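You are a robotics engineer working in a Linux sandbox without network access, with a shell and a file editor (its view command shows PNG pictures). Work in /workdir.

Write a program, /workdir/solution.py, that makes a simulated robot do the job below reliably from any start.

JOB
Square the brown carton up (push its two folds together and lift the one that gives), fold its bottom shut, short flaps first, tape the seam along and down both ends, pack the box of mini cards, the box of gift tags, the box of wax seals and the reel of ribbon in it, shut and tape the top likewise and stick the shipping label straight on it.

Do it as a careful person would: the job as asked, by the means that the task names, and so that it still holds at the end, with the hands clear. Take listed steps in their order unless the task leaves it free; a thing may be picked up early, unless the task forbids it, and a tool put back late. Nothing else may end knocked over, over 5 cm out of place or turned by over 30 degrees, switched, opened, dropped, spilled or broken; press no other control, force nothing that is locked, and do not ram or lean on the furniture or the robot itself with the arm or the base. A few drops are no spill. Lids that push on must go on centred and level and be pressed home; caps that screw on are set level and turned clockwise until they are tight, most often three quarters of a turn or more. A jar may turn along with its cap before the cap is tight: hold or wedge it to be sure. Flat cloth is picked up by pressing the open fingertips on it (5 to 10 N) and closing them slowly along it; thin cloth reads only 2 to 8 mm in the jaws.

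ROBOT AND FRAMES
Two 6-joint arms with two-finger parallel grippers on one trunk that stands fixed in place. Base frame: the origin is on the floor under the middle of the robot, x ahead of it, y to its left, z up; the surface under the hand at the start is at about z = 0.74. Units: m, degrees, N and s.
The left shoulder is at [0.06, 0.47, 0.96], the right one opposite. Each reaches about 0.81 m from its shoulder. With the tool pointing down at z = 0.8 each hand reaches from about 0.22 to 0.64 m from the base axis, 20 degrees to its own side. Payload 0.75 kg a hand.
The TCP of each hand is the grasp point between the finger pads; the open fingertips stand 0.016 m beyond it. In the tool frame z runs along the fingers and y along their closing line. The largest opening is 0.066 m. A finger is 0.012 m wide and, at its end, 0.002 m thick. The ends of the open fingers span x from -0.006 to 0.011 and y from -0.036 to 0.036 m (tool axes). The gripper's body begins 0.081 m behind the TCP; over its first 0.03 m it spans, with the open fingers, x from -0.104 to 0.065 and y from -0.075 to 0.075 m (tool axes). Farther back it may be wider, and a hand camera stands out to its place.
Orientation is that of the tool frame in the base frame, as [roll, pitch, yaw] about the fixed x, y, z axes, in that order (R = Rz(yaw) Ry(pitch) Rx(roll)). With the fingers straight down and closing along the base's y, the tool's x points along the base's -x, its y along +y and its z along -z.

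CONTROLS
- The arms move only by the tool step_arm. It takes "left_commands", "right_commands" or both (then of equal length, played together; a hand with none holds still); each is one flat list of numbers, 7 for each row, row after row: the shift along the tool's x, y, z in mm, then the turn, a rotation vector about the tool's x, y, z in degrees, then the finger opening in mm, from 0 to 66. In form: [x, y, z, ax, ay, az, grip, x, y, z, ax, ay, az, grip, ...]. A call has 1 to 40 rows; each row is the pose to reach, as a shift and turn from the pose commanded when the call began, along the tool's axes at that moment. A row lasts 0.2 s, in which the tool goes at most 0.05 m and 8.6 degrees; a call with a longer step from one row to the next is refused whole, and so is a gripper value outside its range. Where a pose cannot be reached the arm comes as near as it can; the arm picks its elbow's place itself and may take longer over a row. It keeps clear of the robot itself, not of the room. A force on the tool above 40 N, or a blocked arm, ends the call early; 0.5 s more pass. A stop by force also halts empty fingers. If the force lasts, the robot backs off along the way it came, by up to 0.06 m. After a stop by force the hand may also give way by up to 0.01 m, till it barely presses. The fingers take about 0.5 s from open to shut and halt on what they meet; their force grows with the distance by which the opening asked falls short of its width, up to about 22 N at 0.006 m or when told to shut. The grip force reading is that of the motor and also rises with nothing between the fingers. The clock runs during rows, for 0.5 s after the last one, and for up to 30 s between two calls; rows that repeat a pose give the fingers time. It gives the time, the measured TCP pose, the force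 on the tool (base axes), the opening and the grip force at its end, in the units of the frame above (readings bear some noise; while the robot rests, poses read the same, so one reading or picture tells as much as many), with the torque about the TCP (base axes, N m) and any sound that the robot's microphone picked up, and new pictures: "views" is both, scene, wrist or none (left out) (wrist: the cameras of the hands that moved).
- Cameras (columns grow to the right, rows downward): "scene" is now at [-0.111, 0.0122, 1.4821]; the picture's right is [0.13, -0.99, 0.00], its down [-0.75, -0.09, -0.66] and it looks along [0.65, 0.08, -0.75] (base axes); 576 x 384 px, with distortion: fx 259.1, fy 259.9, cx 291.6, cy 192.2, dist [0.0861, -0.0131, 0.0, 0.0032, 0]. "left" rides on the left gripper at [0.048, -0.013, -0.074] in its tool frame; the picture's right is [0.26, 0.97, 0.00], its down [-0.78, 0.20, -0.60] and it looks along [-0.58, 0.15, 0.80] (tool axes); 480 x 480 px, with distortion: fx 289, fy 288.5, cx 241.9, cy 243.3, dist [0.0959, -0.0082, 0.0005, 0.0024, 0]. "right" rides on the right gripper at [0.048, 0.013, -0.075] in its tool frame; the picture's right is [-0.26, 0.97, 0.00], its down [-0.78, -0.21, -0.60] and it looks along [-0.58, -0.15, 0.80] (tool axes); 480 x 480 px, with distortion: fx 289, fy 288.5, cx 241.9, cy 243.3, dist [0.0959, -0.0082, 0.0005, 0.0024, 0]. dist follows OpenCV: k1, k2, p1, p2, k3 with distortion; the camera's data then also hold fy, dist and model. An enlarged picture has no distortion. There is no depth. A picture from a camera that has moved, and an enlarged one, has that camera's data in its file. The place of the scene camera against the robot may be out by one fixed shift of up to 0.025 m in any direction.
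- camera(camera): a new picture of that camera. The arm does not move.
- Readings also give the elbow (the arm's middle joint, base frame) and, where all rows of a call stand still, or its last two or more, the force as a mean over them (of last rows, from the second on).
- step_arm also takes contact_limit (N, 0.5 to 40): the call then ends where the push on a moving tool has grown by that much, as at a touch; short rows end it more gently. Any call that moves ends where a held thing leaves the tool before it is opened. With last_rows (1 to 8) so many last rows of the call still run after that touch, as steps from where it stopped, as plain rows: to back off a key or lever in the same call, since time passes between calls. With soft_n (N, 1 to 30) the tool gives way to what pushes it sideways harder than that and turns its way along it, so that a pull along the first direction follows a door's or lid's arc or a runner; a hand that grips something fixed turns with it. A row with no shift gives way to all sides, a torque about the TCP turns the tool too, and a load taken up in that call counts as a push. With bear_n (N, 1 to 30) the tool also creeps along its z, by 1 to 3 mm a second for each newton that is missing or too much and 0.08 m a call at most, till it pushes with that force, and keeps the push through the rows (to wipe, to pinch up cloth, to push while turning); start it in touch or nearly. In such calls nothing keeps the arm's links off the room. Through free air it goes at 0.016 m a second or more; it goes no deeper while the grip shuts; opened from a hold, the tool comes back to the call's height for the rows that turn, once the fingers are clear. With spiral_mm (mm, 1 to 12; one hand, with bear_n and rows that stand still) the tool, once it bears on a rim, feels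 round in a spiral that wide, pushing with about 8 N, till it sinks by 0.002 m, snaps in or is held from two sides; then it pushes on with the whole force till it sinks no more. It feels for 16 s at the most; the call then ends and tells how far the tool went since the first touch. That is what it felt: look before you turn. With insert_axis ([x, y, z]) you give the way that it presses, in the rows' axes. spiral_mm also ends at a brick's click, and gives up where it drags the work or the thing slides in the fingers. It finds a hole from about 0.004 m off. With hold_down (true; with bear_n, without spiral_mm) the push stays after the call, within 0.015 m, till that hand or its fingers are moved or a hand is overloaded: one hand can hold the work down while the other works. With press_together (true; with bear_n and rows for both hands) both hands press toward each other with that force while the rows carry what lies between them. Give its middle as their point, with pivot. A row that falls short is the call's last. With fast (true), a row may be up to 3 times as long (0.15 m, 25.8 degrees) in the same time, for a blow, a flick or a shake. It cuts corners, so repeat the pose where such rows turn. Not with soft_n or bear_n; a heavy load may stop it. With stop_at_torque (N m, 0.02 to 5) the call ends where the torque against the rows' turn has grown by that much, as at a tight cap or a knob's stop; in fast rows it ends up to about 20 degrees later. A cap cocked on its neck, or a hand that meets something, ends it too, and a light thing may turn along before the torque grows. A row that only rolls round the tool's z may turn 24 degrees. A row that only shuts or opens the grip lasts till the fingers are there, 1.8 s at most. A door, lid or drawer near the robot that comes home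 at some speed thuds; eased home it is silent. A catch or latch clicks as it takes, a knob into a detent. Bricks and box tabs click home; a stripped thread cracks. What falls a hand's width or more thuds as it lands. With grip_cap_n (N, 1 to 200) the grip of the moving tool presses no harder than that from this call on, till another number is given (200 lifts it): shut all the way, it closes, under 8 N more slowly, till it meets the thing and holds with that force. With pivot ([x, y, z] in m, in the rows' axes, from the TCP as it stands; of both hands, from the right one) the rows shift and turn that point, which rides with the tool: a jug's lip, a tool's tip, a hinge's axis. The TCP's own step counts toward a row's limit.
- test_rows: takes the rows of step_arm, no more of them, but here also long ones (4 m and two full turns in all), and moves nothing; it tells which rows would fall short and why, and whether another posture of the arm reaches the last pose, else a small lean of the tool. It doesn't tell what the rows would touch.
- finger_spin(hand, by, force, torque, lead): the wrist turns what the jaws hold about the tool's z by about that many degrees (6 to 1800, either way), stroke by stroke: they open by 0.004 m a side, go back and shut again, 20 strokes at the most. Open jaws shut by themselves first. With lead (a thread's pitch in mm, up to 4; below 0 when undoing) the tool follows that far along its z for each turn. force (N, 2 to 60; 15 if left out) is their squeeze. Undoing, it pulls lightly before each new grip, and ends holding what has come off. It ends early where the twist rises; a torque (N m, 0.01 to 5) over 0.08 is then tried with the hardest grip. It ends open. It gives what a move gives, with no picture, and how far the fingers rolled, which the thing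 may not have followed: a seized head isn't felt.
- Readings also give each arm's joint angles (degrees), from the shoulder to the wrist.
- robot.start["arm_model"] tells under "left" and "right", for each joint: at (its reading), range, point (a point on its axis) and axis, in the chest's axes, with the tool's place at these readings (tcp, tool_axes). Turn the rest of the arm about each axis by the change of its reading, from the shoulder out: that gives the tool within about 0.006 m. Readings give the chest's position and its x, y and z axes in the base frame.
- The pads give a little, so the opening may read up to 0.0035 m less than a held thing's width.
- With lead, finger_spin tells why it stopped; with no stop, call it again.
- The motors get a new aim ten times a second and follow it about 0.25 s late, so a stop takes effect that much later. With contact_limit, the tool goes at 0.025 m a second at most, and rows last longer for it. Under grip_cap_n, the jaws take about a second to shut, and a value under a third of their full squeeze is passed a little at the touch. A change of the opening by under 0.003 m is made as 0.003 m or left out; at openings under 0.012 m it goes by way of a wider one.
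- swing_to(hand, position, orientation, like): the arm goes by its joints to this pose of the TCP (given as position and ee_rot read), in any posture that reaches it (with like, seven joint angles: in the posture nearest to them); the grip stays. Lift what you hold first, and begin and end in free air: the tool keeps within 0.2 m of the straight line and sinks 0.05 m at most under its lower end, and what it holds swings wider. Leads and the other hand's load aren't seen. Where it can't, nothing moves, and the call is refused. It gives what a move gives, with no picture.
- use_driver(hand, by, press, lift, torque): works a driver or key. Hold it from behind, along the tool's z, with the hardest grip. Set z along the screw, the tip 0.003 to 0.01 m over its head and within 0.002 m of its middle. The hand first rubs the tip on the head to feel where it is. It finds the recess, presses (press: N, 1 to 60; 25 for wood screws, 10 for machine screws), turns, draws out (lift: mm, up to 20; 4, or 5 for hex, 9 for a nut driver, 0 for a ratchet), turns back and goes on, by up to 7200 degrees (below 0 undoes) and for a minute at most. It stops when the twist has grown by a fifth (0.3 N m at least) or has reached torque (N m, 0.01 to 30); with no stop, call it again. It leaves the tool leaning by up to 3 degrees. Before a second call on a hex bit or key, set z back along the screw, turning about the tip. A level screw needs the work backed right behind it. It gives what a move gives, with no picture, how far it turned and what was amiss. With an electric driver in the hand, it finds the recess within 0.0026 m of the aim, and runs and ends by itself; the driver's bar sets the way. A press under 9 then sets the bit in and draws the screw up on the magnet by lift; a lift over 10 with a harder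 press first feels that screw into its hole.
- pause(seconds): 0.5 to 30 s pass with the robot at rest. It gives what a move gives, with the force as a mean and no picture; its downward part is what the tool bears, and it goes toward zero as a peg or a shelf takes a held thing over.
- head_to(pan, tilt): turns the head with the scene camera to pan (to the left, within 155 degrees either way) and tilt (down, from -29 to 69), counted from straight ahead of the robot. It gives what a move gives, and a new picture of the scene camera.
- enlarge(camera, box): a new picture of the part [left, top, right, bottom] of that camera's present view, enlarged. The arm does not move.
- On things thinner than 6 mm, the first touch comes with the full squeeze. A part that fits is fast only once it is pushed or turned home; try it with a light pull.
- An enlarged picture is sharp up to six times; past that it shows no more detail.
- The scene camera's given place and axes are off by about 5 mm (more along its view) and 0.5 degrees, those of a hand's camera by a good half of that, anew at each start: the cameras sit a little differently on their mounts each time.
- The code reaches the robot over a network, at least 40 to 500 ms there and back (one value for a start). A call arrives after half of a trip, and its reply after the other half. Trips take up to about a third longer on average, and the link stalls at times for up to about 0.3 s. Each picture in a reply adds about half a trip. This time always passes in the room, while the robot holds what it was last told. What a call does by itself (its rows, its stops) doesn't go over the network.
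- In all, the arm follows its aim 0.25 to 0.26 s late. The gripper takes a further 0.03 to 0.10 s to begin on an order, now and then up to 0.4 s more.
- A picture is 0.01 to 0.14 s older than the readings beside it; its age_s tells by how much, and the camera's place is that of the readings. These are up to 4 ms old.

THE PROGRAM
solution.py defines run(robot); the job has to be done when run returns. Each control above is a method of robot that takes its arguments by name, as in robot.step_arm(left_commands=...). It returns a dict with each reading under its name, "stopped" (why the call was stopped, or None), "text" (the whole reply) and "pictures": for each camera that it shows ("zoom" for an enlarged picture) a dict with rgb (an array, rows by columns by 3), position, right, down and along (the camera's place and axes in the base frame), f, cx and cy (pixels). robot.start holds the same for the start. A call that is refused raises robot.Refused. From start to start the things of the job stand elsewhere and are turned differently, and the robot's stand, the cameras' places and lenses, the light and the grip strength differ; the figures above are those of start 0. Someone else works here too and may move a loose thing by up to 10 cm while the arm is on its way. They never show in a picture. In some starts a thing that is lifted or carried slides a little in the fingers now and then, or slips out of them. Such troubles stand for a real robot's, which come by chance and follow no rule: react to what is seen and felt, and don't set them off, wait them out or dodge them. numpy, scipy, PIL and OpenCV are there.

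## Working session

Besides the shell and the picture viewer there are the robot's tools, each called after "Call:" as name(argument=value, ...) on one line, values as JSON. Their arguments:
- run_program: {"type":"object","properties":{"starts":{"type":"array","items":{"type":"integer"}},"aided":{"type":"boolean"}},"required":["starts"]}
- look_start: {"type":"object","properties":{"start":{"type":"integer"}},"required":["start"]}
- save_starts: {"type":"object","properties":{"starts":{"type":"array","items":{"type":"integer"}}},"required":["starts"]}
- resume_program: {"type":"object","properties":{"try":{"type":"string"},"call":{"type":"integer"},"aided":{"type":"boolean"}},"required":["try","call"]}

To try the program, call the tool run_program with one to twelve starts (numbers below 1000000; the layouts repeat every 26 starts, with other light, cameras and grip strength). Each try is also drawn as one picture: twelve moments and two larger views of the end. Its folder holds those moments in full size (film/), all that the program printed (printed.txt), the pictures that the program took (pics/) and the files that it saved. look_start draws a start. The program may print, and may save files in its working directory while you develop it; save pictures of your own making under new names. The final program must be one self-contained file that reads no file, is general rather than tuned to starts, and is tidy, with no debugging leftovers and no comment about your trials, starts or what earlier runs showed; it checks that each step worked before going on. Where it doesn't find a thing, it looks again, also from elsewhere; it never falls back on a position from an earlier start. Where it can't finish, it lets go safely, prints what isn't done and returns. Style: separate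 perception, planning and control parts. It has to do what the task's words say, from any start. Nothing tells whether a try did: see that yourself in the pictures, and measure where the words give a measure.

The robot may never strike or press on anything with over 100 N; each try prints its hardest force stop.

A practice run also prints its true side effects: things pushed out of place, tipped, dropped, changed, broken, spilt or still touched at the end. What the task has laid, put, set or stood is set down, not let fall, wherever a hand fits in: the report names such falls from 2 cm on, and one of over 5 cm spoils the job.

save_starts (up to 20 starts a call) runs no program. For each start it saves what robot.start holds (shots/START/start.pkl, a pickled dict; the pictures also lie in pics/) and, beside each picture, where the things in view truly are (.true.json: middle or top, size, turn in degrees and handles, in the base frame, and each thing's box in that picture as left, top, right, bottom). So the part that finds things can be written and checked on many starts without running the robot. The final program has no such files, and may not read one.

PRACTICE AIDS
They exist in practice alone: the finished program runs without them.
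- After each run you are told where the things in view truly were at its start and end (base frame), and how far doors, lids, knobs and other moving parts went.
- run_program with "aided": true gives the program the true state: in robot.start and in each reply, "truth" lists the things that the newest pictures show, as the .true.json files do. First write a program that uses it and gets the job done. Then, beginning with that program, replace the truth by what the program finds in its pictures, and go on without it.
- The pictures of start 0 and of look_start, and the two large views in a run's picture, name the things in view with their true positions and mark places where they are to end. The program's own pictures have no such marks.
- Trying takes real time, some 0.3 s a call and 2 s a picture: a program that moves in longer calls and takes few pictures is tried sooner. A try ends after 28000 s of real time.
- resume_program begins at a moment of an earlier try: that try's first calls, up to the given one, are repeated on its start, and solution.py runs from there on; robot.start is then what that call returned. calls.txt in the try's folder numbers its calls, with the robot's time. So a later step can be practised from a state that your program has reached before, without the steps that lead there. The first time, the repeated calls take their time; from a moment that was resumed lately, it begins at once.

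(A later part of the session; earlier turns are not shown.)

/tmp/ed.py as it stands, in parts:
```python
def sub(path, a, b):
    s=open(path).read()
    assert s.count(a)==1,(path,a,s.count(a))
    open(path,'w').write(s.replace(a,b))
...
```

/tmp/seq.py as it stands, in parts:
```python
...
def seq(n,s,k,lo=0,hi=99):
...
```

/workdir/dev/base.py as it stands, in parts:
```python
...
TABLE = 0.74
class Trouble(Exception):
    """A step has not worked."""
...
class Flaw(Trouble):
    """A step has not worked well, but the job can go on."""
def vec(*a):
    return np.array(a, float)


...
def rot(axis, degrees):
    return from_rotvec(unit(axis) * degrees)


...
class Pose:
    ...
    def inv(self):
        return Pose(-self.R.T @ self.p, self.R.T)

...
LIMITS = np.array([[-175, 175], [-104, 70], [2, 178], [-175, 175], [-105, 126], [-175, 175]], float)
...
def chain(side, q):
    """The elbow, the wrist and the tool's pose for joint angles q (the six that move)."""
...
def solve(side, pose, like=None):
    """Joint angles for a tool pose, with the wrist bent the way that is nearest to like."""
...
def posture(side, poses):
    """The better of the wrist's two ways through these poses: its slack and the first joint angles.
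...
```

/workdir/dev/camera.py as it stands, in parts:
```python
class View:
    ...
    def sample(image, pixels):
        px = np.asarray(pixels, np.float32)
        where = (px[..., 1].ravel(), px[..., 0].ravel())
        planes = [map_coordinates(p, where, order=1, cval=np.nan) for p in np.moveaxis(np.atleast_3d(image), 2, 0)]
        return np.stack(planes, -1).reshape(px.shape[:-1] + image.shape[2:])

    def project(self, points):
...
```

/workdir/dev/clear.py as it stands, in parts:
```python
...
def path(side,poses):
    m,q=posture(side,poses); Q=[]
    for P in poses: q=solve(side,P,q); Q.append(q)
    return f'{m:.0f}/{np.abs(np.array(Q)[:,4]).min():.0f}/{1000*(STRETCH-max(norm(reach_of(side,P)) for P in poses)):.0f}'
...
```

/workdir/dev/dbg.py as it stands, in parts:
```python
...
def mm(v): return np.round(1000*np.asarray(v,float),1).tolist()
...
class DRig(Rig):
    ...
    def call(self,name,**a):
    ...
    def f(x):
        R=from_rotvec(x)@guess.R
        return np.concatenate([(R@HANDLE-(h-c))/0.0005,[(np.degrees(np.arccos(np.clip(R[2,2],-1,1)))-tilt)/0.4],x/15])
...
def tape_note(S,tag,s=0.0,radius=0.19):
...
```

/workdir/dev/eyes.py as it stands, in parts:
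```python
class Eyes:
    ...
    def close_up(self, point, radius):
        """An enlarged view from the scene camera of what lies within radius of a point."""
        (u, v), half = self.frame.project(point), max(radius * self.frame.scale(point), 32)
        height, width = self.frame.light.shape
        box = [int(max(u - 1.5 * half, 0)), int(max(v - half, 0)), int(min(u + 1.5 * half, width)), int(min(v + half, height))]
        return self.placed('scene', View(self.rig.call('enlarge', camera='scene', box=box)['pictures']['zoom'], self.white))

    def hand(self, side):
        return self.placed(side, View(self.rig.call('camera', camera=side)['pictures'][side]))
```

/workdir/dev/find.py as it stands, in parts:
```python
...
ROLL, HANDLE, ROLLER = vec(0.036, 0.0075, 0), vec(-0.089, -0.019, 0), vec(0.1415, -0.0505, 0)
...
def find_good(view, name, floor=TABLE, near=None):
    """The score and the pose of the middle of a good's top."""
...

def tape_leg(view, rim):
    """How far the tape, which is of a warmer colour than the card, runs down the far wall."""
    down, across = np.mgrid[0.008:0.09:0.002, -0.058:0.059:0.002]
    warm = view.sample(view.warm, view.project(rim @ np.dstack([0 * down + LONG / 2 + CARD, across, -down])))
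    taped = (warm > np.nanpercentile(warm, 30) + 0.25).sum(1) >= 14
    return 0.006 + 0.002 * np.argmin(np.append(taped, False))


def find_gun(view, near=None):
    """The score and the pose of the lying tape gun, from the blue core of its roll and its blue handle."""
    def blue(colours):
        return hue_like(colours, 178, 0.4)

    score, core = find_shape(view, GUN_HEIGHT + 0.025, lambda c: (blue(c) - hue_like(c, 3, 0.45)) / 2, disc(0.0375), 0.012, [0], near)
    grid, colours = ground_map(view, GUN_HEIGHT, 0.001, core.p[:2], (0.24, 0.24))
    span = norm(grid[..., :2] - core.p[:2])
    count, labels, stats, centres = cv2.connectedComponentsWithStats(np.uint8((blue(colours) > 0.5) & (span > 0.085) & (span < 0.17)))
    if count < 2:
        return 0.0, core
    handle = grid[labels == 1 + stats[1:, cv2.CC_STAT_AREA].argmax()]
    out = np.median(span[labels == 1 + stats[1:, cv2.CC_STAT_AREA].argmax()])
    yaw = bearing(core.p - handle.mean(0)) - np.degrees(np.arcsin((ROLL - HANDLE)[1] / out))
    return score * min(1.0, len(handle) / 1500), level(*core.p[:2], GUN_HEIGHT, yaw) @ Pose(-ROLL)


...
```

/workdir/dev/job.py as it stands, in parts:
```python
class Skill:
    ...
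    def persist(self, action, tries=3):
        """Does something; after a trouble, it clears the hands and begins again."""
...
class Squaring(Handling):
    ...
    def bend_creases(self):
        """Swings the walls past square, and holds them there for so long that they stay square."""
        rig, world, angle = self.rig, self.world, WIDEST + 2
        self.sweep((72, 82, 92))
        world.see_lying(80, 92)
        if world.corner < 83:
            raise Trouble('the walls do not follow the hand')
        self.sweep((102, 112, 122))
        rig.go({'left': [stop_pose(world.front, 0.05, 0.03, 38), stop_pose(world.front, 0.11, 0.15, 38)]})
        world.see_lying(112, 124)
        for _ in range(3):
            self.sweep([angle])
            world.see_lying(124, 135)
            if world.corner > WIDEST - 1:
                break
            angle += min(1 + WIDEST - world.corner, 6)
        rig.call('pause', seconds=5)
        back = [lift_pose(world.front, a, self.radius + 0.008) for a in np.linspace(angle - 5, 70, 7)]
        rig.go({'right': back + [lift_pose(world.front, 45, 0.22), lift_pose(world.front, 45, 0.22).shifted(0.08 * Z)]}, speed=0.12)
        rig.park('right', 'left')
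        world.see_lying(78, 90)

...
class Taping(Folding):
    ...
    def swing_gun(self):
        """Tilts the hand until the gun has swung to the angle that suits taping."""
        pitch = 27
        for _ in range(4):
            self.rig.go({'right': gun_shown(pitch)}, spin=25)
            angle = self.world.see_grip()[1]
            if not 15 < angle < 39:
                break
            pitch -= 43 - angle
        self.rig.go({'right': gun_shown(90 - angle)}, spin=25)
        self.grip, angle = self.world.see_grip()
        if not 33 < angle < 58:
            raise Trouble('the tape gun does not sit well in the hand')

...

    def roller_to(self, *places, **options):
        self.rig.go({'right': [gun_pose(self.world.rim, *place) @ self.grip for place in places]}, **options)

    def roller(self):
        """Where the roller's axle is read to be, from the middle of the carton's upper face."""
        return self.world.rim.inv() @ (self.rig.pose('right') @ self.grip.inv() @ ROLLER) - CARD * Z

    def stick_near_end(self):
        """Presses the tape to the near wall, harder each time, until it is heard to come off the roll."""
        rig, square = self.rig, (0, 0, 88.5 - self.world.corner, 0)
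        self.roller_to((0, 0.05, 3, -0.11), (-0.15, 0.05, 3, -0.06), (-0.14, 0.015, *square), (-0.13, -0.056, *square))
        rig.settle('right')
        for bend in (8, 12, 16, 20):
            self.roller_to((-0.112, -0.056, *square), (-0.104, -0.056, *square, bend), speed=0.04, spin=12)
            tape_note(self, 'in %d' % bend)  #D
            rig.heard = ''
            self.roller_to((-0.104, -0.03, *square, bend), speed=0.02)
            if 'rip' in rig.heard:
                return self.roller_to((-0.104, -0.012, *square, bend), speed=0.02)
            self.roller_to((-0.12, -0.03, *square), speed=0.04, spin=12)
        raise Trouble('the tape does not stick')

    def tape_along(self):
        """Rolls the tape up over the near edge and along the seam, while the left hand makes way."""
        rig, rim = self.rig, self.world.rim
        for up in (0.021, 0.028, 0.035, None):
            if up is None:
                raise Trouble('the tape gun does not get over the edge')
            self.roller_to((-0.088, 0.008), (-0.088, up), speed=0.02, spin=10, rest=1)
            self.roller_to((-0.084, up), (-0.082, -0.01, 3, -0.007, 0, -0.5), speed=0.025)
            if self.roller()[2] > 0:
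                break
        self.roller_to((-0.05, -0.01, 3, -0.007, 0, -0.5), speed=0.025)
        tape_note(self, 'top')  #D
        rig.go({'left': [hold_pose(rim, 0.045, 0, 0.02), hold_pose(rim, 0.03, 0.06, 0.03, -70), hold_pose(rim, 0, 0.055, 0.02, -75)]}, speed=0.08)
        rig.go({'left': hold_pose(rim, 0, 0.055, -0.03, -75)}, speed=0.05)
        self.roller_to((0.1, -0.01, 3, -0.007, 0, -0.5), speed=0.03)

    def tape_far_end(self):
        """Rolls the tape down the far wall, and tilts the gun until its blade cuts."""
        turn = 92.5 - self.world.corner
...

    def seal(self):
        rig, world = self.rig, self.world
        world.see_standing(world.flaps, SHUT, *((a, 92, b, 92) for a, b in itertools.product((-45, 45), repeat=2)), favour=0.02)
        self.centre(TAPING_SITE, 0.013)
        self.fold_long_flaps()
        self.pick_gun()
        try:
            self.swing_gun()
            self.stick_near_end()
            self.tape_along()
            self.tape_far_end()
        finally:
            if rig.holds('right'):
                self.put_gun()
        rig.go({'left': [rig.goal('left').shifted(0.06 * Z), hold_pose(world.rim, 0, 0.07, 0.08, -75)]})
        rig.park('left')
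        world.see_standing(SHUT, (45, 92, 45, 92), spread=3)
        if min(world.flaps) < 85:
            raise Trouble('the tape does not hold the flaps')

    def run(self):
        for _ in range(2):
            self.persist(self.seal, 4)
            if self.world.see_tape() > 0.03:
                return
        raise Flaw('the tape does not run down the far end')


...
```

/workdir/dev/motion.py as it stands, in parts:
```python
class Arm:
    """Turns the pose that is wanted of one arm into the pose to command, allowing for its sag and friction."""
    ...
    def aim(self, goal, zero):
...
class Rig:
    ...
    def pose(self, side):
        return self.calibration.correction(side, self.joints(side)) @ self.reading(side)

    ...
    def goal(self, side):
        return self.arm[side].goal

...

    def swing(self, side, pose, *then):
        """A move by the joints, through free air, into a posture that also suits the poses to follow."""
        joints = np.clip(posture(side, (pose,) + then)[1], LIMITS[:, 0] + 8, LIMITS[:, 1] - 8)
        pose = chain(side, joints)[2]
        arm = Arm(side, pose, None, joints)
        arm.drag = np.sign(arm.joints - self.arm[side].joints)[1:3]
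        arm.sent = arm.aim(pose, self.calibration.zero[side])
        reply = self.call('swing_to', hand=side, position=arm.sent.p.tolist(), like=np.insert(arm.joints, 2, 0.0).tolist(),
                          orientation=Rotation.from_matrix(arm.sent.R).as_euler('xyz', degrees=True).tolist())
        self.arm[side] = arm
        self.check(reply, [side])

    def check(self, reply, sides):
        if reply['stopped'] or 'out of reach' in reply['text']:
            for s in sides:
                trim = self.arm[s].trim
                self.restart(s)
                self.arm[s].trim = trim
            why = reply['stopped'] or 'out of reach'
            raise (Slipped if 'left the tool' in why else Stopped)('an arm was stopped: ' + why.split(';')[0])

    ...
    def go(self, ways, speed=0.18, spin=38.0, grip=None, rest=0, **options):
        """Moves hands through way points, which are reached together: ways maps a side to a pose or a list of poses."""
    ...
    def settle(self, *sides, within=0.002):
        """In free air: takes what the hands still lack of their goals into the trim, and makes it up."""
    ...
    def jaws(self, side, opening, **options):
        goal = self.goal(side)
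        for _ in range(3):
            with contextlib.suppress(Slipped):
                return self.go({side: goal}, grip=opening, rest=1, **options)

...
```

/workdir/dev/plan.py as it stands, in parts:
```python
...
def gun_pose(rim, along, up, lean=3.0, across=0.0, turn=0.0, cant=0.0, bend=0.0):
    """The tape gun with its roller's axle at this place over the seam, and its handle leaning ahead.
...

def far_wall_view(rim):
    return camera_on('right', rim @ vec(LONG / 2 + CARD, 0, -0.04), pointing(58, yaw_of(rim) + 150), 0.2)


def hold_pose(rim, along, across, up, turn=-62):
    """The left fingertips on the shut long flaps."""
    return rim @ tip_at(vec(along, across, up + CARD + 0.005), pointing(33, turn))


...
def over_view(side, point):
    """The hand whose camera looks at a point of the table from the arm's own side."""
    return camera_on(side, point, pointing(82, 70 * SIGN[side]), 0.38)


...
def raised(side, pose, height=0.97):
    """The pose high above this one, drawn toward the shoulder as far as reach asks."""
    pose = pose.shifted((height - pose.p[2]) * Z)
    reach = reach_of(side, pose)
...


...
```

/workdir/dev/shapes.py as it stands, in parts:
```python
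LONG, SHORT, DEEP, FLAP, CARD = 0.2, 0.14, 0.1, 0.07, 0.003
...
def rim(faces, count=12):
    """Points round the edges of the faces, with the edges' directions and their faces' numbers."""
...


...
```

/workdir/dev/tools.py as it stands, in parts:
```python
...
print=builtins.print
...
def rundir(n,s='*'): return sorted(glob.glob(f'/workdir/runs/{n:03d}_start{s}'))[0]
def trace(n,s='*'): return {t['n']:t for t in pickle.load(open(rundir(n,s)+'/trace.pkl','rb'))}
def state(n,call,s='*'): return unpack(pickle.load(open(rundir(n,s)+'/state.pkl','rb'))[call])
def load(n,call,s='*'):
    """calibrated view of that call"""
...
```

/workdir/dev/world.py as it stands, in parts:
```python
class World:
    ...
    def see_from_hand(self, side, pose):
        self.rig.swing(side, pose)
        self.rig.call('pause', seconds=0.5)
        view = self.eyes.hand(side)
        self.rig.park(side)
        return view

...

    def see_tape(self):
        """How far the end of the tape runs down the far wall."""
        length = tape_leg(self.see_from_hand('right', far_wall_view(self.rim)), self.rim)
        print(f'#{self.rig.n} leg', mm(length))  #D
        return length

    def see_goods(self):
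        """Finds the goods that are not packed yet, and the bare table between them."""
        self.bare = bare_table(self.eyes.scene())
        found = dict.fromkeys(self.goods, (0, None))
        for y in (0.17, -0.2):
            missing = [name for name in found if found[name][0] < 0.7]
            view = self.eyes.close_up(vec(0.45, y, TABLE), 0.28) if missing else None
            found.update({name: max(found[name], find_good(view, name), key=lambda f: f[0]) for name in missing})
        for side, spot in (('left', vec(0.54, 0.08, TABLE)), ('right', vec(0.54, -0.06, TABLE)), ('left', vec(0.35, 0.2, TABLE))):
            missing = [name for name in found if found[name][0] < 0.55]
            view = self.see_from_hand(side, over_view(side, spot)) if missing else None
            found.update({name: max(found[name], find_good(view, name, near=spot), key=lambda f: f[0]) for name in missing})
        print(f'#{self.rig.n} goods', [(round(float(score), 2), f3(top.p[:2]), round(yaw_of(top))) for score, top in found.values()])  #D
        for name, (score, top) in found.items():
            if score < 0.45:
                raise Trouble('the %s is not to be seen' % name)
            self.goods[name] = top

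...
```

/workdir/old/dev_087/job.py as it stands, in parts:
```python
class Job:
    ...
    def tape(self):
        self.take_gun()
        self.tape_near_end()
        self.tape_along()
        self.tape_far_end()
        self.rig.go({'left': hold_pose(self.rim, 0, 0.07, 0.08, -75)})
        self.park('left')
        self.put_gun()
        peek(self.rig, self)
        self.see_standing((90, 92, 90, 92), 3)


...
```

View /workdir/out/m.png

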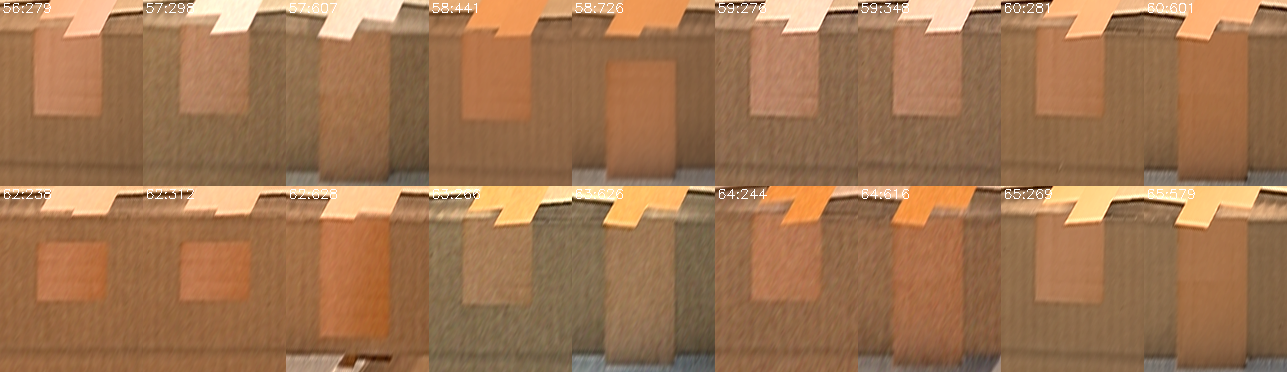

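```bash
cd /workdir && cat > /tmp/tp.py <<'E'
exec(open('/workdir/dev/tools.py').read())
import re,sys
n=int(sys.argv[1])
def strip(view,start,run,across,length):
    s,t=np.mgrid[0.005:length:0.004,-0.05:0.051:0.002]
    red=view.sample(view.light+view.warm/2-view.tint/3,view.project(start+s[...,None]*run+t[...,None]*across))
    step=red[:,4:]-red[:,:-4]
    edges=np.minimum(step[:,:-24],-step[:,24:])
    return maximum_filter(edges,(1,3))[:,np.nanmean(edges,0).argmax()]
from scipy.ndimage import maximum_filter
for s in map(int,sys.argv[2:]):
    L=open(rundir(n,s)+'/log.txt').read(); T=trace(n,s)
    for c in map(int,re.findall(r'#(\d+) leg',L)):
        z=max(k for k,t in T.items() if k<=c and t['name']=='enlarge'); J=state(n,c-1,s)['job']; rim=J['rim']
        w=load(n,z,s); ey=rot(Z,(90-J['corner'])*(-1 if J['upright'] else 1))@rim.R[:,1]
        hz=max(k for k,t in T.items() if k<=c and t['name']=='camera'); h=load(n,hz,s)
        a=strip(w,rim@vec(-LONG/2-CARD,0,0),-Z,ey,0.075); b=strip(w,rim@vec(-LONG/2,0,CARD),rim.R[:,0],rim.R[:,1],0.198); f=strip(h,rim@vec(LONG/2+CARD,0,0),-Z,ey,0.075)
        P=lambda v:' '.join(f'{100*x:.0f}' for x in v)
        print(s,c,'near',P(a),'| top',P(b[::4]),'min',P([b.min()]),'| far',P(f))
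E
python3 /tmp/tp.py 96 56 57 58 59 60 62 63 64 65; python3 -c "
exec(open('/tmp/seq.py').read().split('if __name')[0]); seq(96,62,1); seq(96,59,1)"
```

```text
56 279 near 21 17 18 19 21 23 22 21 21 22 20 22 22 18 9 0 1 1 | top 12 10 8 7 6 7 6 5 5 4 5 6 5 min 2 | far 14 4 5 4 4 4 5 4 4 5 5 5 4 5 1 1 1 0
57 298 near 18 17 17 18 20 21 22 20 20 23 20 18 19 15 2 0 -3 -2 | top 18 12 12 11 10 8 8 5 6 4 4 4 3 min 0 | far 11 3 5 5 6 4 6 7 5 6 5 6 6 5 1 2 2 1
57 607 near 18 14 11 12 11 13 13 11 10 11 10 11 14 12 14 11 10 11 | top 13 11 10 7 3 4 6 4 7 7 7 4 5 min 2 | far 15 7 6 6 6 8 6 7 7 7 6 5 7 7 7 7 7 6
58 441 near 14 17 14 14 15 17 17 17 17 17 16 15 15 16 12 4 0 0 | top 8 8 5 5 5 6 6 5 5 4 6 4 10 min 2 | far 10 7 6 6 5 4 5 5 5 5 5 4 6 1 2 1 2 0
58 726 near 3 1 -0 1 3 10 15 15 13 15 16 16 16 17 18 17 18 16 | top 7 6 6 3 2 3 3 2 3 5 5 4 13 min 2 | far 16 8 10 8 9 9 8 7 9 5 5 5 5 5 5 5 7 5
59 276 near 22 21 21 21 24 22 22 23 22 25 22 21 22 21 9 2 0 -1 | top 20 13 14 10 11 10 8 6 6 6 6 7 6 min 3 | far 1 1 2 1 0 2 2 2 2 2 2 1 0 0 2 1 0 1
59 348 near 21 19 19 22 21 22 20 22 22 21 19 21 20 18 6 2 1 1 | top 19 13 13 12 10 11 7 5 5 5 7 6 7 min 3 | far 0 1 1 1 1 1 1 1 3 1 1 0 1 2 0 1 1 1
60 281 near 19 15 16 15 17 17 18 18 19 19 17 17 17 15 7 1 -1 -1 | top 11 10 6 6 6 8 6 5 5 5 5 5 4 min 2 | far 5 -1 1 0 2 3 3 2 4 3 4 4 5 2 2 2 2 -0
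60 601 near 20 16 14 12 11 13 11 12 12 12 12 12 11 11 12 13 12 13 | top 9 8 5 3 2 4 5 4 6 6 6 4 3 min 2 | far 12 4 4 4 3 5 5 5 5 5 5 5 5 4 4 6 5 2
62 238 near -1 -0 -1 2 11 15 14 16 18 14 13 16 13 11 4 -2 -1 -1 | top 13 13 12 11 9 11 8 5 5 4 4 6 10 min 3 | far 1 0 -1 0 0 1 1 -0 -1 1 0 1 1 2 3 1 -0 -0
62 312 near 1 -1 -2 1 14 15 14 15 16 16 17 16 14 9 3 0 1 1 | top 13 13 12 9 10 9 8 6 5 5 5 7 6 min 4 | far 7 0 2 1 1 4 3 4 3 5 4 4 3 3 2 2 1 2
62 628 near 20 17 15 17 18 19 17 17 17 17 17 15 14 14 18 16 15 16 | top 11 11 11 11 6 7 5 2 5 6 6 5 20 min 2 | far 8 3 3 2 4 5 6 4 6 5 4 5 4 5 5 3 4 4
63 266 near 13 17 16 14 15 18 20 18 20 18 17 15 17 14 10 1 2 2 | top 7 6 2 5 6 8 6 4 5 2 5 4 2 min -1 | far 7 3 0 4 2 4 3 3 3 4 3 2 3 2 1 2 1 1
63 626 near 27 20 20 17 15 17 20 22 22 18 20 17 18 15 17 17 17 21 | top 6 7 3 2 -0 2 3 3 4 6 5 5 2 min -1 | far 10 6 3 4 5 5 5 5 5 2 4 5 4 4 3 4 5 3
64 244 near 20 17 17 18 18 21 19 18 17 16 18 18 17 12 4 -2 -1 1 | top 7 5 5 0 4 4 3 2 1 3 3 4 6 min -0 | far 6 -1 2 1 1 1 2 2 2 3 3 3 4 3 1 2 1 -0
64 616 near 24 18 14 16 15 11 13 14 13 14 17 13 11 15 16 14 13 15 | top 7 3 1 3 1 3 1 1 4 3 4 2 4 min 0 | far 4 -3 -3 -1 0 1 1 2 2 2 2 2 2 3 2 2 4 3
65 269 near 19 15 15 18 18 18 19 19 20 19 18 18 18 16 8 1 0 1 | top 11 9 5 6 6 7 6 5 5 4 4 4 5 min 1 | far 3 3 2 3 3 3 4 4 5 4 4 4 5 2 3 0 1 -0
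65 579 near 20 16 11 12 12 14 13 13 14 13 12 14 12 12 13 13 12 13 | top 7 7 4 2 2 4 4 3 5 5 5 4 -7 min -7 | far 9 3 4 4 5 5 6 5 6 5 3 4 4 3 3 4 4 4
62 1 277 to(-72,-49) at(-92,-47) b-5 F11,-14  | 279 to(-72,-23) at(-91,-21) b-5 F11,-17 rip | 280 to(-72,-5) at(-91,-4) b-5 F12,-18  | 281 to(-88,21) at(-90,27) b4 F10,-20  | 282 to(-82,-10) at(-84,11) b4 F-9,13 snap, rip | 283 to(-50,-10) at(-55,11) b5 F-10,13 rip | 287 to(100,-10) at(94,12) b4 F-2,12 rip, rip, rip, rip, rip | 288 to(104,16) at(103,24) b4 F-1,-16  | 289 to(128,14) at(131,22) b71 F-11,-4  | 290 to(126,-18) at(130,-8) b71 F4,2  | 291 to(94,-18) at(104,-15) b70 F20,-8  | 292 to(94,-36) at(103,-29) b70 F7,1 rip | 294 to(100,-48) at(104,-42) b29 F10,0  | 295 to(160,80) at(158,87) b5 F-4,-22 snap
59 1 314 to(-72,-49) at(-98,-50) b-4 F8,-12 rip | 316 to(-72,-23) at(-98,-24) b-4 F8,-15 rip | 317 to(-72,-5) at(-98,-6) b-5 F8,-15 rip | 318 to(-88,21) at(-89,25) b3 F9,-17  | 319 to(-82,-10) at(-82,11) b4 F-7,13 rip | 320 to(-50,-10) at(-54,11) b4 F-9,12 rip | 324 to(100,-10) at(100,10) b4 F-1,1 rip, rip, rip, rip | 325 to(104,16) at(104,20) b3 F0,-15  | 326 to(128,8) at(130,11) b70 F0,-1  | 327 to(126,-18) at(128,-14) b70 F2,1  | 328 to(94,-18) at(105,-19) b70 F18,-8  | 329 to(94,-36) at(104,-33) b70 F5,1  | 331 to(100,-48) at(105,-45) b28 F8,-1  | 332 to(160,80) at(161,86) b4 F-1,-20 snap
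```

```bash
cd /workdir && for s in 62 59 57 58 64; do echo $s; grep -E "kin roller|grip " runs/096_start$s/log.txt | cut -c1-210; done
```

```text
62
#192 grip 0.72 [38.0873 -0.0967 -0.0103]
#194 grip 0.72 [44.7442 -0.0965 -0.011 ]
#196 grip 0.63 [45.28   -0.0969 -0.0119]
#200 in 8 kin roller [-91.8, -0.7, -47.7] w 0.0232 F [9.0, -17.0, -13.0] carton [360.0, -43.0] -47.0 bb=90.4 bt=-0.3 fb=90.7 ft=2.5 TRUE roller [-111.0, 2.4, -51.0] beta -0.0 side -0.0 turn -1.3
#204 in 12 kin roller [-83.7, -2.1, -44.3] w 0.0242 F [4.0, -9.0, -8.0] carton [360.0, -43.0] -47.0 bb=90.4 bt=-0.3 fb=90.7 ft=2.5 TRUE roller [-111.7, -2.6, -53.2] beta -0.9 side -1.0 turn -2.2
#210 top kin roller [-57.4, 4.6, 17.1] w 0.0217 F [-8.0, 15.0, 14.0] carton [361.1, -42.1] -47.0 bb=90.7 bt=0.7 fb=90.8 TRUE roller [-52.2, -13.7, 10.7] beta 2.9 side -2.0 turn 0.4
#219 down kin roller [105.0, 0.2, -31.0] w 0.0236 F [8.0, 2.0, 1.0] carton [364.0, -39.0] -47.0 bb=90.7 bt=4.1 fb=90.5 TRUE roller [120.3, -14.4, -67.9] beta 59.8 side 0.0 turn 5.1
#223 grip 0.56 [24.8456 -0.1078 -0.0081]
#269 grip 0.71 [34.7482 -0.097  -0.0077]
#271 grip 0.71 [41.8944 -0.0969 -0.0092]
#273 grip 0.62 [43.0725 -0.0986 -0.01  ]
#278 in 8 kin roller [-91.7, -1.4, -46.6] w 0.0232 F [11.0, -18.0, -14.0] carton [362.0, -40.0] -47.0 bb=90.5 fb=90.6 TRUE roller [-109.2, 6.1, -48.6] beta -0.4 side -0.0 turn 0.6
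#284 top kin roller [-55.3, 2.6, 11.1] w 0.0217 F [-10.0, 16.0, 13.0] carton [362.0, -41.0] -47.0 bb=90.5 fb=90.6 TRUE roller [-52.2, 0.8, 10.2] beta 3.4 side 0.0 turn -0.3
#293 down kin roller [103.1, -0.5, -28.6] w 0.0229 F [7.0, 2.0, 1.0] carton [362.0, -40.0] -47.0 bb=90.5 bt=1.4 fb=90.5 TRUE roller [118.0, 9.2, -56.1] beta 62.7 side 0.0 turn -1.6
#297 grip 0.58 [27.273  -0.1034 -0.0085]
#580 grip 0.7 [33.33   -0.0955 -0.007 ]
#582 grip 0.71 [42.8943 -0.0954 -0.009 ]
#584 grip 0.62 [43.3366 -0.0966 -0.0098]
#590 in 8 kin roller [-94.4, -3.7, -46.2] w 0.0229 F [10.0, -16.0, -10.0] carton [361.7, -37.8] -47.8 bb=90.0 bt=90.4 fb=90.0 ft=90.4 TRUE roller [-113.1, 1.6, -57.1] beta -0.4 side -0.0 turn -0.3
#594 in 12 kin roller [-87.8, -3.8, -42.9] w 0.0236 F [9.0, -15.0, -9.0] carton [361.7, -37.8] -47.8 bb=90.0 bt=90.4 fb=90.0 ft=90.4 TRUE roller [-111.5, -0.3, -58.4] beta -2.2 side -0.0 turn -0.6
#600 top kin roller [-62.9, 5.5, 21.8] w 0.0217 F [-9.0, 13.0, 12.0] carton [361.7, -37.8] -47.8 bb=90.1 bt=90.5 fb=90.1 ft=90.5 TRUE roller [-59.2, -12.3, 8.9] beta 3.4 side -2.0 turn -2.1
#609 down kin roller [101.4, -0.3, -28.7] w 0.026 F [7.0, 0.0, 1.0] carton [361.7, -37.8] -47.8 bb=90.1 bt=90.4 fb=90.1 ft=90.6 TRUE roller [121.8, -21.5, -84.5] beta 53.6 side 7.0 turn 13.8
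#613 grip 0.57 [19.8677 -0.1136 -0.0033]
59
#233 grip 0.65 [30.3502 -0.0924 -0.009 ]
#235 grip 0.67 [43.0869 -0.0922 -0.0109]
#237 grip 0.55 [42.5791 -0.0929 -0.0095]
#243 in 8 kin roller [-99.2, -4.8, -47.2] w 0.0228 F [9.0, -14.0, -11.0] carton [354.7, -39.8] -47.0 bb=90.1 bt=-0.1 fb=90.6 ft=1.7 TRUE roller [-109.0, -0.4, -48.4] beta 0.4 side 0.0 turn -2.2
#249 top kin roller [-55.1, -1.5, 11.4] w 0.0218 F [-9.0, 13.0, 11.0] carton [354.7, -39.8] -47.0 bb=90.4 bt=-0.1 fb=90.6 TRUE roller [-42.3, 0.9, 10.6] beta 3.0 side 1.0 turn 2.5
#258 down kin roller [103.2, -2.3, -29.5] w 0.0224 F [7.0, 1.0, 1.0] carton [354.7, -38.8] -47.0 bb=90.5 bt=0.6 fb=90.5 TRUE roller [119.2, 6.3, -57.4] beta 62.6 side 0.0 turn 0.6
#262 grip 0.54 [31.9091 -0.0969 -0.0069]
#305 grip 0.64 [29.8706 -0.0931 -0.0087]
#307 grip 0.67 [44.2462 -0.093  -0.0108]
#309 grip 0.55 [43.5588 -0.0942 -0.0089]
#315 in 8 kin roller [-98.4, -5.6, -49.9] w 0.0228 F [8.0, -13.0, -12.0] carton [354.7, -39.8] -47.0 bb=90.4 fb=90.4 TRUE roller [-112.3, 2.0, -50.8] beta 1.0 side -0.0 turn -0.1
#321 top kin roller [-54.3, 1.1, 11.1] w 0.0218 F [-9.0, 13.0, 12.0] carton [354.7, -39.8] -47.0 bb=90.4 fb=90.5 TRUE roller [-41.0, 2.9, 11.2] beta 2.2 side 1.0 turn 2.5
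#330 down kin roller [103.8, -1.4, -33.4] w 0.0224 F [5.0, -2.0, 1.0] carton [354.7, -38.8] -47.0 bb=90.5 fb=90.4 TRUE roller [118.4, 10.0, -60.3] beta 62.6 side 0.0 turn -0.3
#334 grip 0.54 [32.7715 -0.0987 -0.0072]
57
#255 grip 0.63 [30.2431 -0.0898 -0.0071]
#257 grip 0.68 [48.9942 -0.0895 -0.0095]
#259 grip 0.65 [48.4973 -0.091  -0.0076]
#265 in 8 kin roller [-96.0, -3.9, -46.3] w 0.0228 F [9.0, -16.0, -12.0] carton [366.1, -49.2] -46.6 bb=90.3 bt=0.4 fb=90.4 ft=2.1 TRUE roller [-112.5, 6.0, -52.4] beta 0.4 side -0.0 turn -1.7
#271 top kin roller [-56.5, 1.1, 14.4] w 0.0217 F [-8.0, 14.0, 13.0] carton [367.2, -48.3] -46.6 bb=90.4 bt=1.1 fb=90.5 ft=1.4 TRUE roller [-48.4, 4.4, 10.9] beta 2.6 side 1.0 turn 4.7
#280 down kin roller [104.9, -1.2, -29.3] w 0.0228 F [8.0, 2.0, 2.0] carton [368.2, -47.3] -46.6 bb=90.4 bt=2.6 fb=90.4 TRUE roller [118.1, 4.1, -58.4] beta 61.4 side 0.0 turn 0.3
#284 grip 0.6 [27.9326 -0.0972 -0.0048]
#564 grip 0.64 [31.0069 -0.0915 -0.0072]
#566 grip 0.67 [41.9621 -0.0918 -0.0086]
#568 grip 0.64 [41.8629 -0.093  -0.0071]
#574 in 8 kin roller [-93.8, -3.9, -52.9] w 0.0228 F [9.0, -16.0, -9.0] carton [371.3, -44.4] -47.8 bb=90.0 bt=90.4 fb=90.0 ft=90.1 TRUE roller [-110.1, -1.8, -58.7] beta -0.9 side -1.0 turn -4.9
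#580 top kin roller [-58.8, 3.1, 12.9] w 0.0217 F [-9.0, 14.0, 12.0] carton [371.3, -44.4] -47.8 bb=90.0 bt=90.4 fb=90.0 ft=90.4 TRUE roller [-54.0, 6.1, 9.1] beta 3.1 side 1.0 turn -1.1
#589 down kin roller [107.4, 1.0, -35.6] w 0.0228 F [10.0, 2.0, 2.0] carton [371.3, -44.4] -47.8 bb=90.0 bt=90.3 fb=90.0 ft=90.4 TRUE roller [118.8, 7.6, -66.0] beta 60.9 side 0.0 turn -1.2
#593 grip 0.61 [29.0975 -0.0985 -0.0048]
58
#399 grip 0.57 [30.3775 -0.0834 -0.0095]
#401 grip 0.61 [44.1417 -0.0829 -0.0118]
#403 grip 0.55 [42.0015 -0.083  -0.0115]
#409 in 8 kin roller [-94.9, -5.0, -49.9] w 0.0227 F [8.0, -14.0, -11.0] carton [363.3, -49.3] -47.0 bb=90.5 bt=0.2 fb=90.6 ft=2.8 TRUE roller [-111.0, -4.2, -56.9] beta -0.1 side -1.0 turn 2.5
#415 top kin roller [-58.3, 1.5, 15.1] w 0.0218 F [-9.0, 14.0, 15.0] carton [365.3, -47.3] -47.0 bb=90.5 bt=1.8 fb=90.7 TRUE roller [-55.2, -8.0, 10.8] beta 4.0 side 0.0 turn 1.7
#424 down kin roller [108.2, 0.0, -36.9] w 0.0229 F [3.0, -4.0, 1.0] carton [367.3, -45.3] -47.0 bb=90.6 bt=4.5 fb=90.6 TRUE roller [118.1, -3.3, -64.2] beta 62.2 side -1.0 turn 1.2
#428 grip 0.52 [29.7903 -0.0907 -0.0096]
#682 grip 0.58 [29.9242 -0.0858 -0.01  ]
#684 grip 0.62 [44.4822 -0.0851 -0.0119]
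#686 grip 0.56 [42.4745 -0.086  -0.0118]
#692 in 8 kin roller [-93.8, -5.9, -56.7] w 0.0227 F [9.0, -16.0, -8.0] carton [370.4, -38.4] -47.4 bb=90.0 bt=90.6 fb=90.0 ft=90.3 TRUE roller [-110.7, -8.9, -62.0] beta -0.5 side -1.0 turn -1.6
#698 top kin roller [-61.8, 6.8, 12.8] w 0.0218 F [-10.0, 13.0, 14.0] carton [370.4, -38.4] -47.4 bb=90.1 bt=90.9 fb=90.0 ft=90.6 TRUE roller [-56.6, -0.7, 9.1] beta 3.0 side 1.0 turn 0.0
#707 down kin roller [107.1, 0.2, -41.8] w 0.0229 F [9.0, 3.0, 1.0] carton [370.3, -38.4] -47.4 bb=90.1 bt=90.6 fb=90.1 ft=90.7 TRUE roller [118.1, 3.9, -67.9] beta 62.0 side -1.0 turn -0.3
#711 grip 0.53 [29.8999 -0.0911 -0.0099]
64
#200 grip 0.42 [17.1131 -0.0929 -0.0036]
#202 grip 0.68 [44.2101 -0.0918 -0.0078]
#204 grip 0.64 [43.2432 -0.0943 -0.009 ]
#210 in 8 kin roller [-99.4, -6.3, -48.7] w 0.0223 F [8.0, -14.0, -12.0] carton [358.9, -31.4] -48.7 bb=89.6 bt=0.6 fb=90.4 ft=1.5 TRUE roller [-112.5, -0.5, -52.8] beta -1.3 side -0.0 turn -0.4
#216 top kin roller [-59.0, -1.9, 12.7] w 0.0217 F [-9.0, 14.0, 14.0] carton [358.9, -31.4] -48.7 bb=90.2 bt=0.7 fb=90.4 ft=1.4 TRUE roller [-57.9, 2.8, 11.2] beta 3.7 side 2.0 turn 4.0
#225 down kin roller [105.1, -4.5, -31.9] w 0.0226 F [8.0, -1.0, 2.0] carton [360.9, -29.4] -48.7 bb=90.4 bt=2.3 fb=90.4 TRUE roller [119.3, 4.3, -57.4] beta 61.8 side 1.0 turn -0.4
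#229 grip 0.65 [37.0491 -0.0985 -0.0086]
#574 grip 0.43 [17.5071 -0.0934 -0.0028]
#576 grip 0.68 [43.9866 -0.0922 -0.0077]
#578 grip 0.64 [42.8349 -0.0947 -0.0085]
#584 in 8 kin roller [-97.4, -4.8, -53.9] w 0.0223 F [9.0, -13.0, -8.0] carton [350.0, -59.7] -52.3 bb=90.0 bt=90.5 fb=90.0 ft=90.2 TRUE roller [-110.3, -4.6, -57.5] beta -2.2 side -0.0 turn -2.2
#590 top kin roller [-59.9, 3.5, 11.0] w 0.0217 F [-10.0, 11.0, 11.0] carton [350.0, -59.7] -52.3 bb=90.0 bt=90.5 fb=90.0 ft=90.4 TRUE roller [-58.5, -0.0, 9.2] beta 2.8 side 1.0 turn -1.0
#599 down kin roller [104.2, 1.0, -39.1] w 0.0228 F [6.0, -2.0, 1.0] carton [350.0, -59.7] -52.3 bb=90.1 bt=90.4 fb=90.0 ft=90.4 TRUE roller [117.7, 10.2, -64.2] beta 61.3 side 1.0 turn -0.3
#603 grip 0.65 [35.8144 -0.0992 -0.008 ]
```

```bash
cd /workdir && cat dev/ed.py && python3 - <<'E'
import sys; sys.path.insert(0,'dev')
from ed import *
# 1 gun swing
sub(J,"""            if not 15 < angle < 39:
                break
            pitch -= 43 - angle
""","""            if not 3 < angle < 39:
                break
            pitch = max(pitch + angle - 43, -12)
""")
# 4 tape
between(J,"    def roller_to(self","    def seal(self):",'''    def roller_to(self, *places, **options):
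        """Moves the gun through these places, and tells what was heard on the way."""
        self.rig.heard = ''
        self.rig.go({'right': [gun_pose(self.world.rim, *place) @ self.grip for place in places]}, **options)
        return self.rig.heard

    def roller_height(self, hand):
        """How high the roller's axle is above the carton's upper face, with the hand at this pose."""
        return (hand @ self.grip.inv() @ ROLLER - self.world.rim.p)[2] - CARD

    def climb_edge(self, lag):
        """Takes the roller from the near wall on to the flaps. Tells whether the tape has stayed in one piece."""
        for up, along in ((0.021 + lag, -0.089), (0.028 + lag, -0.0855), (0.035 + lag, -0.082)):
            self.roller_to((-0.088, 0.008 + lag), (-0.088, up), speed=0.02, spin=10, rest=1)
            heard = self.roller_to((along - 0.001, up), (along, *ON_SEAM), speed=0.025)
            tape_note(self, 'landed %.3f' % lag)  #D
            if self.roller_height(self.rig.pose('right')) > 0:
                return 'snap' not in heard + self.roller_to((-0.05, *ON_SEAM), speed=0.025)
        raise Trouble('the tape gun does not get over the edge')

    def tape_near_end(self):
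        """Rolls the tape up the near wall and over its edge, pressing harder each time, until it is heard to come off the roll."""
        rig, square = self.rig, (0, 0, 88.5 - self.world.corner, 0)
        self.roller_to((0, 0.05, 3, -0.11), (-0.15, 0.05, 3, -0.06), (-0.14, 0.015, *square), (-0.13, -0.056, *square))
        rig.settle('right')
        for bend in (8, 12, 16, 19):
            self.roller_to((-0.112, -0.056, *square), (-0.104, -0.056, *square, bend), speed=0.04, spin=12)
            tape_note(self, 'in %d' % bend)  #D
            if 'rip' in self.roller_to((-0.104, -0.03, *square, bend + 1), speed=0.02):
                lag = np.clip(self.roller_height(rig.goal('right')) - self.roller_height(rig.pose('right')), 0, 0.014)
                self.roller_to((-0.104, -0.013 + lag, *square, bend + 3), speed=0.02)
                if self.climb_edge(lag) or bend > 12:
                    return
                self.roller_to((-0.06, 0.035), (-0.135, 0.035), (-0.135, 0, *square), speed=0.08)
            self.roller_to((-0.12, -0.03, *square), speed=0.04, spin=12)
        raise Trouble('the tape does not stick')

    def tape_along(self):
        """Rolls the tape along the seam, after the left hand has made way."""
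        rig, rim = self.rig, self.world.rim
        rig.go({'left': [hold_pose(rim, 0.045, 0, 0.02), hold_pose(rim, 0.03, 0.06, 0.03, -70), hold_pose(rim, 0, 0.055, 0.02, -75)]}, speed=0.08)
        rig.go({'left': hold_pose(rim, 0, 0.055, -0.03, -75)}, speed=0.05)
        self.roller_to((0.1, *ON_SEAM), speed=0.03)

    def tape_far_end(self):
        """Presses the tape to the far wall, harder until it is heard, rolls it down, and tilts the gun until its blade cuts."""
        turn = 92.5 - self.world.corner
        self.roller_to((0.104, -0.008), (0.104, 0.016), speed=0.03)
        self.roller_to((0.11, 0.018, 20), (0.118, 0.018, 45), (0.128, 0.014, 70, 0, turn), (0.126, -0.01, 70, 0, turn), speed=0.04, spin=20)
        self.rig.settle('right', within=0.003)
        for along, up in ((0.093, -0.01), (0.083, -0.005), (0.073, 0)):
            if 'rip' in self.roller_to((along, up, 70, 0, turn), speed=0.025):
                break
        tape_note(self, 'pressed %.3f' % along)  #D
        self.roller_to((along, -0.032, 70, 0, turn), speed=0.02)
        tape_note(self, 'down')  #D
        self.roller_to((0.1, -0.04, 45, 0, turn), (0.1, -0.046, 28, 0, turn), speed=0.03, spin=18)
        self.roller_to((0.145, -0.046, 25, 0, turn), (0.16, 0.08, 3), speed=0.06, spin=20)

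''')
sub(J,"self.stick_near_end()","self.tape_near_end()")
sub(J,"""        for _ in range(2):
            self.persist(self.seal, 4)
            if self.world.see_tape() > 0.03:
                return
        raise Flaw('the tape does not run down the far end')""","""        for _ in range(3):
            self.persist(self.seal, 4)
            if self.world.see_tape() > 0.03:
                return
        raise Flaw('the tape does not run down both ends')""")
sub(P,"def far_wall_view(rim):","ON_SEAM = (-0.01, 3, -0.007, 0, -0.5)\n\n\ndef far_wall_view(rim):")
between(F,"def tape_leg(view, rim):","def find_gun(",'''def wall_grid(rim, end):
    """Points on the short wall at one end of the seam, in rows 2 mm apart from a little under the rim."""
    down, across = np.mgrid[0.008:0.09:0.002, -0.058:0.059:0.002]
    return rim @ np.dstack([0 * down + end * (LONG / 2 + CARD), across, -down])


def leg_length(taped):
    return 0.006 + 0.002 * np.argmin(np.append(taped, False))


def far_leg(view, rim):
    """How far the tape, which is of a warmer colour than the card, runs down the far wall."""
    warm = view.sample(view.warm, view.project(wall_grid(rim, 1)))
    return leg_length((warm > np.nanpercentile(warm, 30) + 0.25).sum(1) >= 14)


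def near_leg(view, rim):
    """How far the tape runs down the near wall, where it shows from above as a redder band."""
    red = view.sample(view.light + view.warm / 2 - view.tint / 3, view.project(wall_grid(rim, -1)))
    step = cv2.blur(red[:, 4:] - red[:, :-4], (1, 3))
    edges = np.minimum(step[:, :-24], -step[:, 24:])
    return leg_length(cv2.dilate(edges, np.ones((1, 3)))[:, edges.mean(0).argmax()] > 0.05)


''')
between(W,"    def see_tape(self):","    def see_goods(self):",'''    def see_tape(self):
        """How far the shorter end of the tape runs down its wall."""
        near = near_leg(self.eyes.close_up(self.rim.p, 0.15), self.rim)
        far = far_leg(self.see_from_hand('right', far_wall_view(self.rim)), self.rim)
        print(f'#{self.rig.n} leg', mm(near), mm(far))  #D
        return min(near, far)

''')
# 5 hidden goods
sub(W,"""        self.rig.call('pause', seconds=0.5)
        view = self.eyes.hand(side)""","""        self.rig.jaws(side, 66)
        view = self.eyes.hand(side)""")
between(W,"        for side, spot in (('left', vec(0.54, 0.08","        print(f'#{self.rig.n} goods'",'''        spots = [np.clip(top.p, (0.4, -0.2, TABLE), (0.6, 0.25, TABLE)) for name, top in self.goods.items() if top and found[name][0] < 0.55]
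        for spot in spots + [vec(0.54, 0.08, TABLE), vec(0.54, -0.06, TABLE), vec(0.35, 0.2, TABLE)]:
            side, missing = 'left' if spot[1] > 0 else 'right', [name for name in found if found[name][0] < 0.55]
            view = self.see_from_hand(side, over_view(side, spot)) if missing else None
            found.update({name: max(found[name], find_good(view, name, near=spot), key=lambda f: f[0]) for name in missing})
''')
# 3 swing fallback
between(M,"    def swing(self, side, pose, *then):","    def check(self",'''    def swing(self, side, pose, *then):
        """A move by the joints, through free air, into a posture that also suits the poses to follow; if need be, by way of a high stop."""
        joints = np.clip(posture(side, (pose,) + then)[1], LIMITS[:, 0] + 8, LIMITS[:, 1] - 8)
        try:
            self.swing_joints(side, joints)
        except Refusal:
            between = (self.arm[side].joints + joints) / 2
            self.swing_joints(side, solve(side, raised(side, chain(side, between)[2], 1.15), between))
            self.swing_joints(side, joints)

    def swing_joints(self, side, joints):
        arm = Arm(side, chain(side, joints)[2], None, joints)
        arm.drag = np.sign(arm.joints - self.arm[side].joints)[1:3]
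        arm.sent = arm.aim(arm.goal, self.calibration.zero[side])
        reply = self.call('swing_to', hand=side, position=arm.sent.p.tolist(), like=np.insert(arm.joints, 2, 0.0).tolist(),
                          orientation=Rotation.from_matrix(arm.sent.R).as_euler('xyz', degrees=True).tolist())
        self.arm[side] = arm
        self.check(reply, [side])

''')
E
cat dev/base.py | sed -n 1,200p | grep -n "def \|^class\|^[A-Z]" ; grep -n "def find_good" -A22 dev/find.py; grep -n "def find_label" -A14 dev/find.py; grep -n "REFUSED" runs/096*/log.txt | cut -c1-220
```

```text
def sub(path, a, b):
    s=open(path).read()
    assert s.count(a)==1,(path,a,s.count(a))
    open(path,'w').write(s.replace(a,b))
def between(path, a, b, new):
    s=open(path).read(); i=s.index(a); j=s.index(b,i+1) if b else len(s)
    open(path,'w').write(s[:i]+new+s[j:])
J='/workdir/dev/job.py'; P='/workdir/dev/plan.py'; W='/workdir/dev/world.py'; B='/workdir/dev/base.py'; F='/workdir/dev/find.py'; M='/workdir/dev/motion.py'; D='/workdir/dev/dbg.py'
10:X, Y, Z = np.eye(3)
11:TABLE = 0.74
14:class Trouble(Exception):
18:class Refusal(Trouble):
22:class Stopped(Trouble):
26:class Slipped(Stopped):
30:class Flaw(Trouble):
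34:def vec(*a):
38:def unit(v):
43:def rot(axis, degrees):
47:def rotvec(R):
51:def from_rotvec(v):
55:def cos(degrees):
59:def sin(degrees):
63:def norm(v):
67:def ramp(x, low, high):
71:def wrap(a, period=360.0):
75:def heading(degrees):
79:def bearing(v):
83:def tool_axes(z, x=None, y=None):
93:class Pose:
94:    def __init__(self, p, R=None):
98:    def __matmul__(self, other):
103:    def inv(self):
106:    def shifted(self, d):
109:    def turned(self, axis, degrees, about=None):
114:    def toward(self, other, s):
117:    def __repr__(self):
121:def nudge(x):
126:def level(x, y, z, yaw):
130:def yaw_of(pose):
134:SIDES = ('left', 'right')
135:SHOULDER = {'left': vec(0.06, 0.47, 0.9601), 'right': vec(0.06, -0.47, 0.9601)}
136:SIGN = {'left': -1.0, 'right': 1.0}
137:UPPER, UPPER_BEND, FORE, HAND, STRETCH = 0.3059, 11.3, 0.30, 0.1997, 0.598
138:LIMITS = np.array([[-175, 175], [-104, 70], [2, 178], [-175, 175], [-105, 126], [-175, 175]], float)
139:TIP, TIP_HALF = vec(0.0025, 0, 0.016), 0.0065
142:def chain(side, q):
153:def reach_of(side, pose):
158:def solve(side, pose, like=None):
173:def posture(side, poses):
188:def slack(side, *poses):
192:def pointing(pitch, azimuth, roll=0.0):
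197:def tip_at(point, R):
61:def find_good(view, name, floor=TABLE, near=None):
62-    """The score and the pose of the middle of a good's top."""
63-    size, border, hue, strength = GOODS[name]
64-    if name == REEL:
65-        return find_shape(view, floor + size[2], lambda c: hue_like(c, hue, strength), disc(size[0] / 2 - border), border, [0], near)
66-    return find_shape(view, floor + size[2], lambda c: -hue_like(c, hue, strength), oblong(*(size[:2] - 2 * border)), border,
67-                      np.arange(-90, 90, 6.0), near)
68-
69-
70-def find_label(view, near=None):
71-    """The score and the pose of the white label on its dark feeder, with x pointing from its free end to the other."""
72-    return max((find_shape(view, FEEDER_TOP, lambda c: ramp(np.nan_to_num(c[..., 0], nan=grey), grey - 0.15, grey + 0.15),
73-                           oblong(0.1, 0.06), 0.016 if near is None else 0.004, np.arange(-50, 51, 5.0), near)
74-                for grey in (-0.4, -0.7, -1.0)), key=lambda f: f[0])
75-
76-
77-def find_stuck_label(view, rim):
78-    """The score and the pose of the label on top of the shut carton."""
79-    return find_shape(view, rim.p[2] + CARD, lambda c: -card_like(c), oblong(0.1, 0.06), 0.004, yaw_of(rim) + np.arange(-24, 25, 4.0), rim.p)
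80-
81-
82-def wall_grid(rim, end):
83-    """Points on the short wall at one end of the seam, in rows 2 mm apart from a little under the rim."""
70:def find_label(view, near=None):
71-    """The score and the pose of the white label on its dark feeder, with x pointing from its free end to the other."""
72-    return max((find_shape(view, FEEDER_TOP, lambda c: ramp(np.nan_to_num(c[..., 0], nan=grey), grey - 0.15, grey + 0.15),
73-                           oblong(0.1, 0.06), 0.016 if near is None else 0.004, np.arange(-50, 51, 5.0), near)
74-                for grey in (-0.4, -0.7, -1.0)), key=lambda f: f[0])
75-
76-
77-def find_stuck_label(view, rim):
78-    """The score and the pose of the label on top of the shut carton."""
79-    return find_shape(view, rim.p[2] + CARD, lambda c: -card_like(c), oblong(0.1, 0.06), 0.004, yaw_of(rim) + np.arange(-24, 25, 4.0), rim.p)
80-
81-
82-def wall_grid(rim, end):
83-    """Points on the short wall at one end of the seam, in rows 2 mm apart from a little under the rim."""
84-    down, across = np.mgrid[0.008:0.09:0.002, -0.058:0.059:0.002]
runs/096_start60/log.txt:143:  #614 swing_to REFUSED the robot refused a move (it found no way there; nothing moved)
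runs/096_start60/log.txt:145:  #618 swing_to REFUSED the robot refused a move (it found no way there; nothing moved)
runs/096_start60/log.txt:147:  #619 swing_to REFUSED the robot refused a move (it found no way there; nothing moved)
runs/096_start60/log.txt:149:  #623 swing_to REFUSED the robot refused a move (it found no way there; nothing moved)
runs/096_start60/log.txt:151:  #624 swing_to REFUSED the robot refused a move (it found no way there; nothing moved)
```

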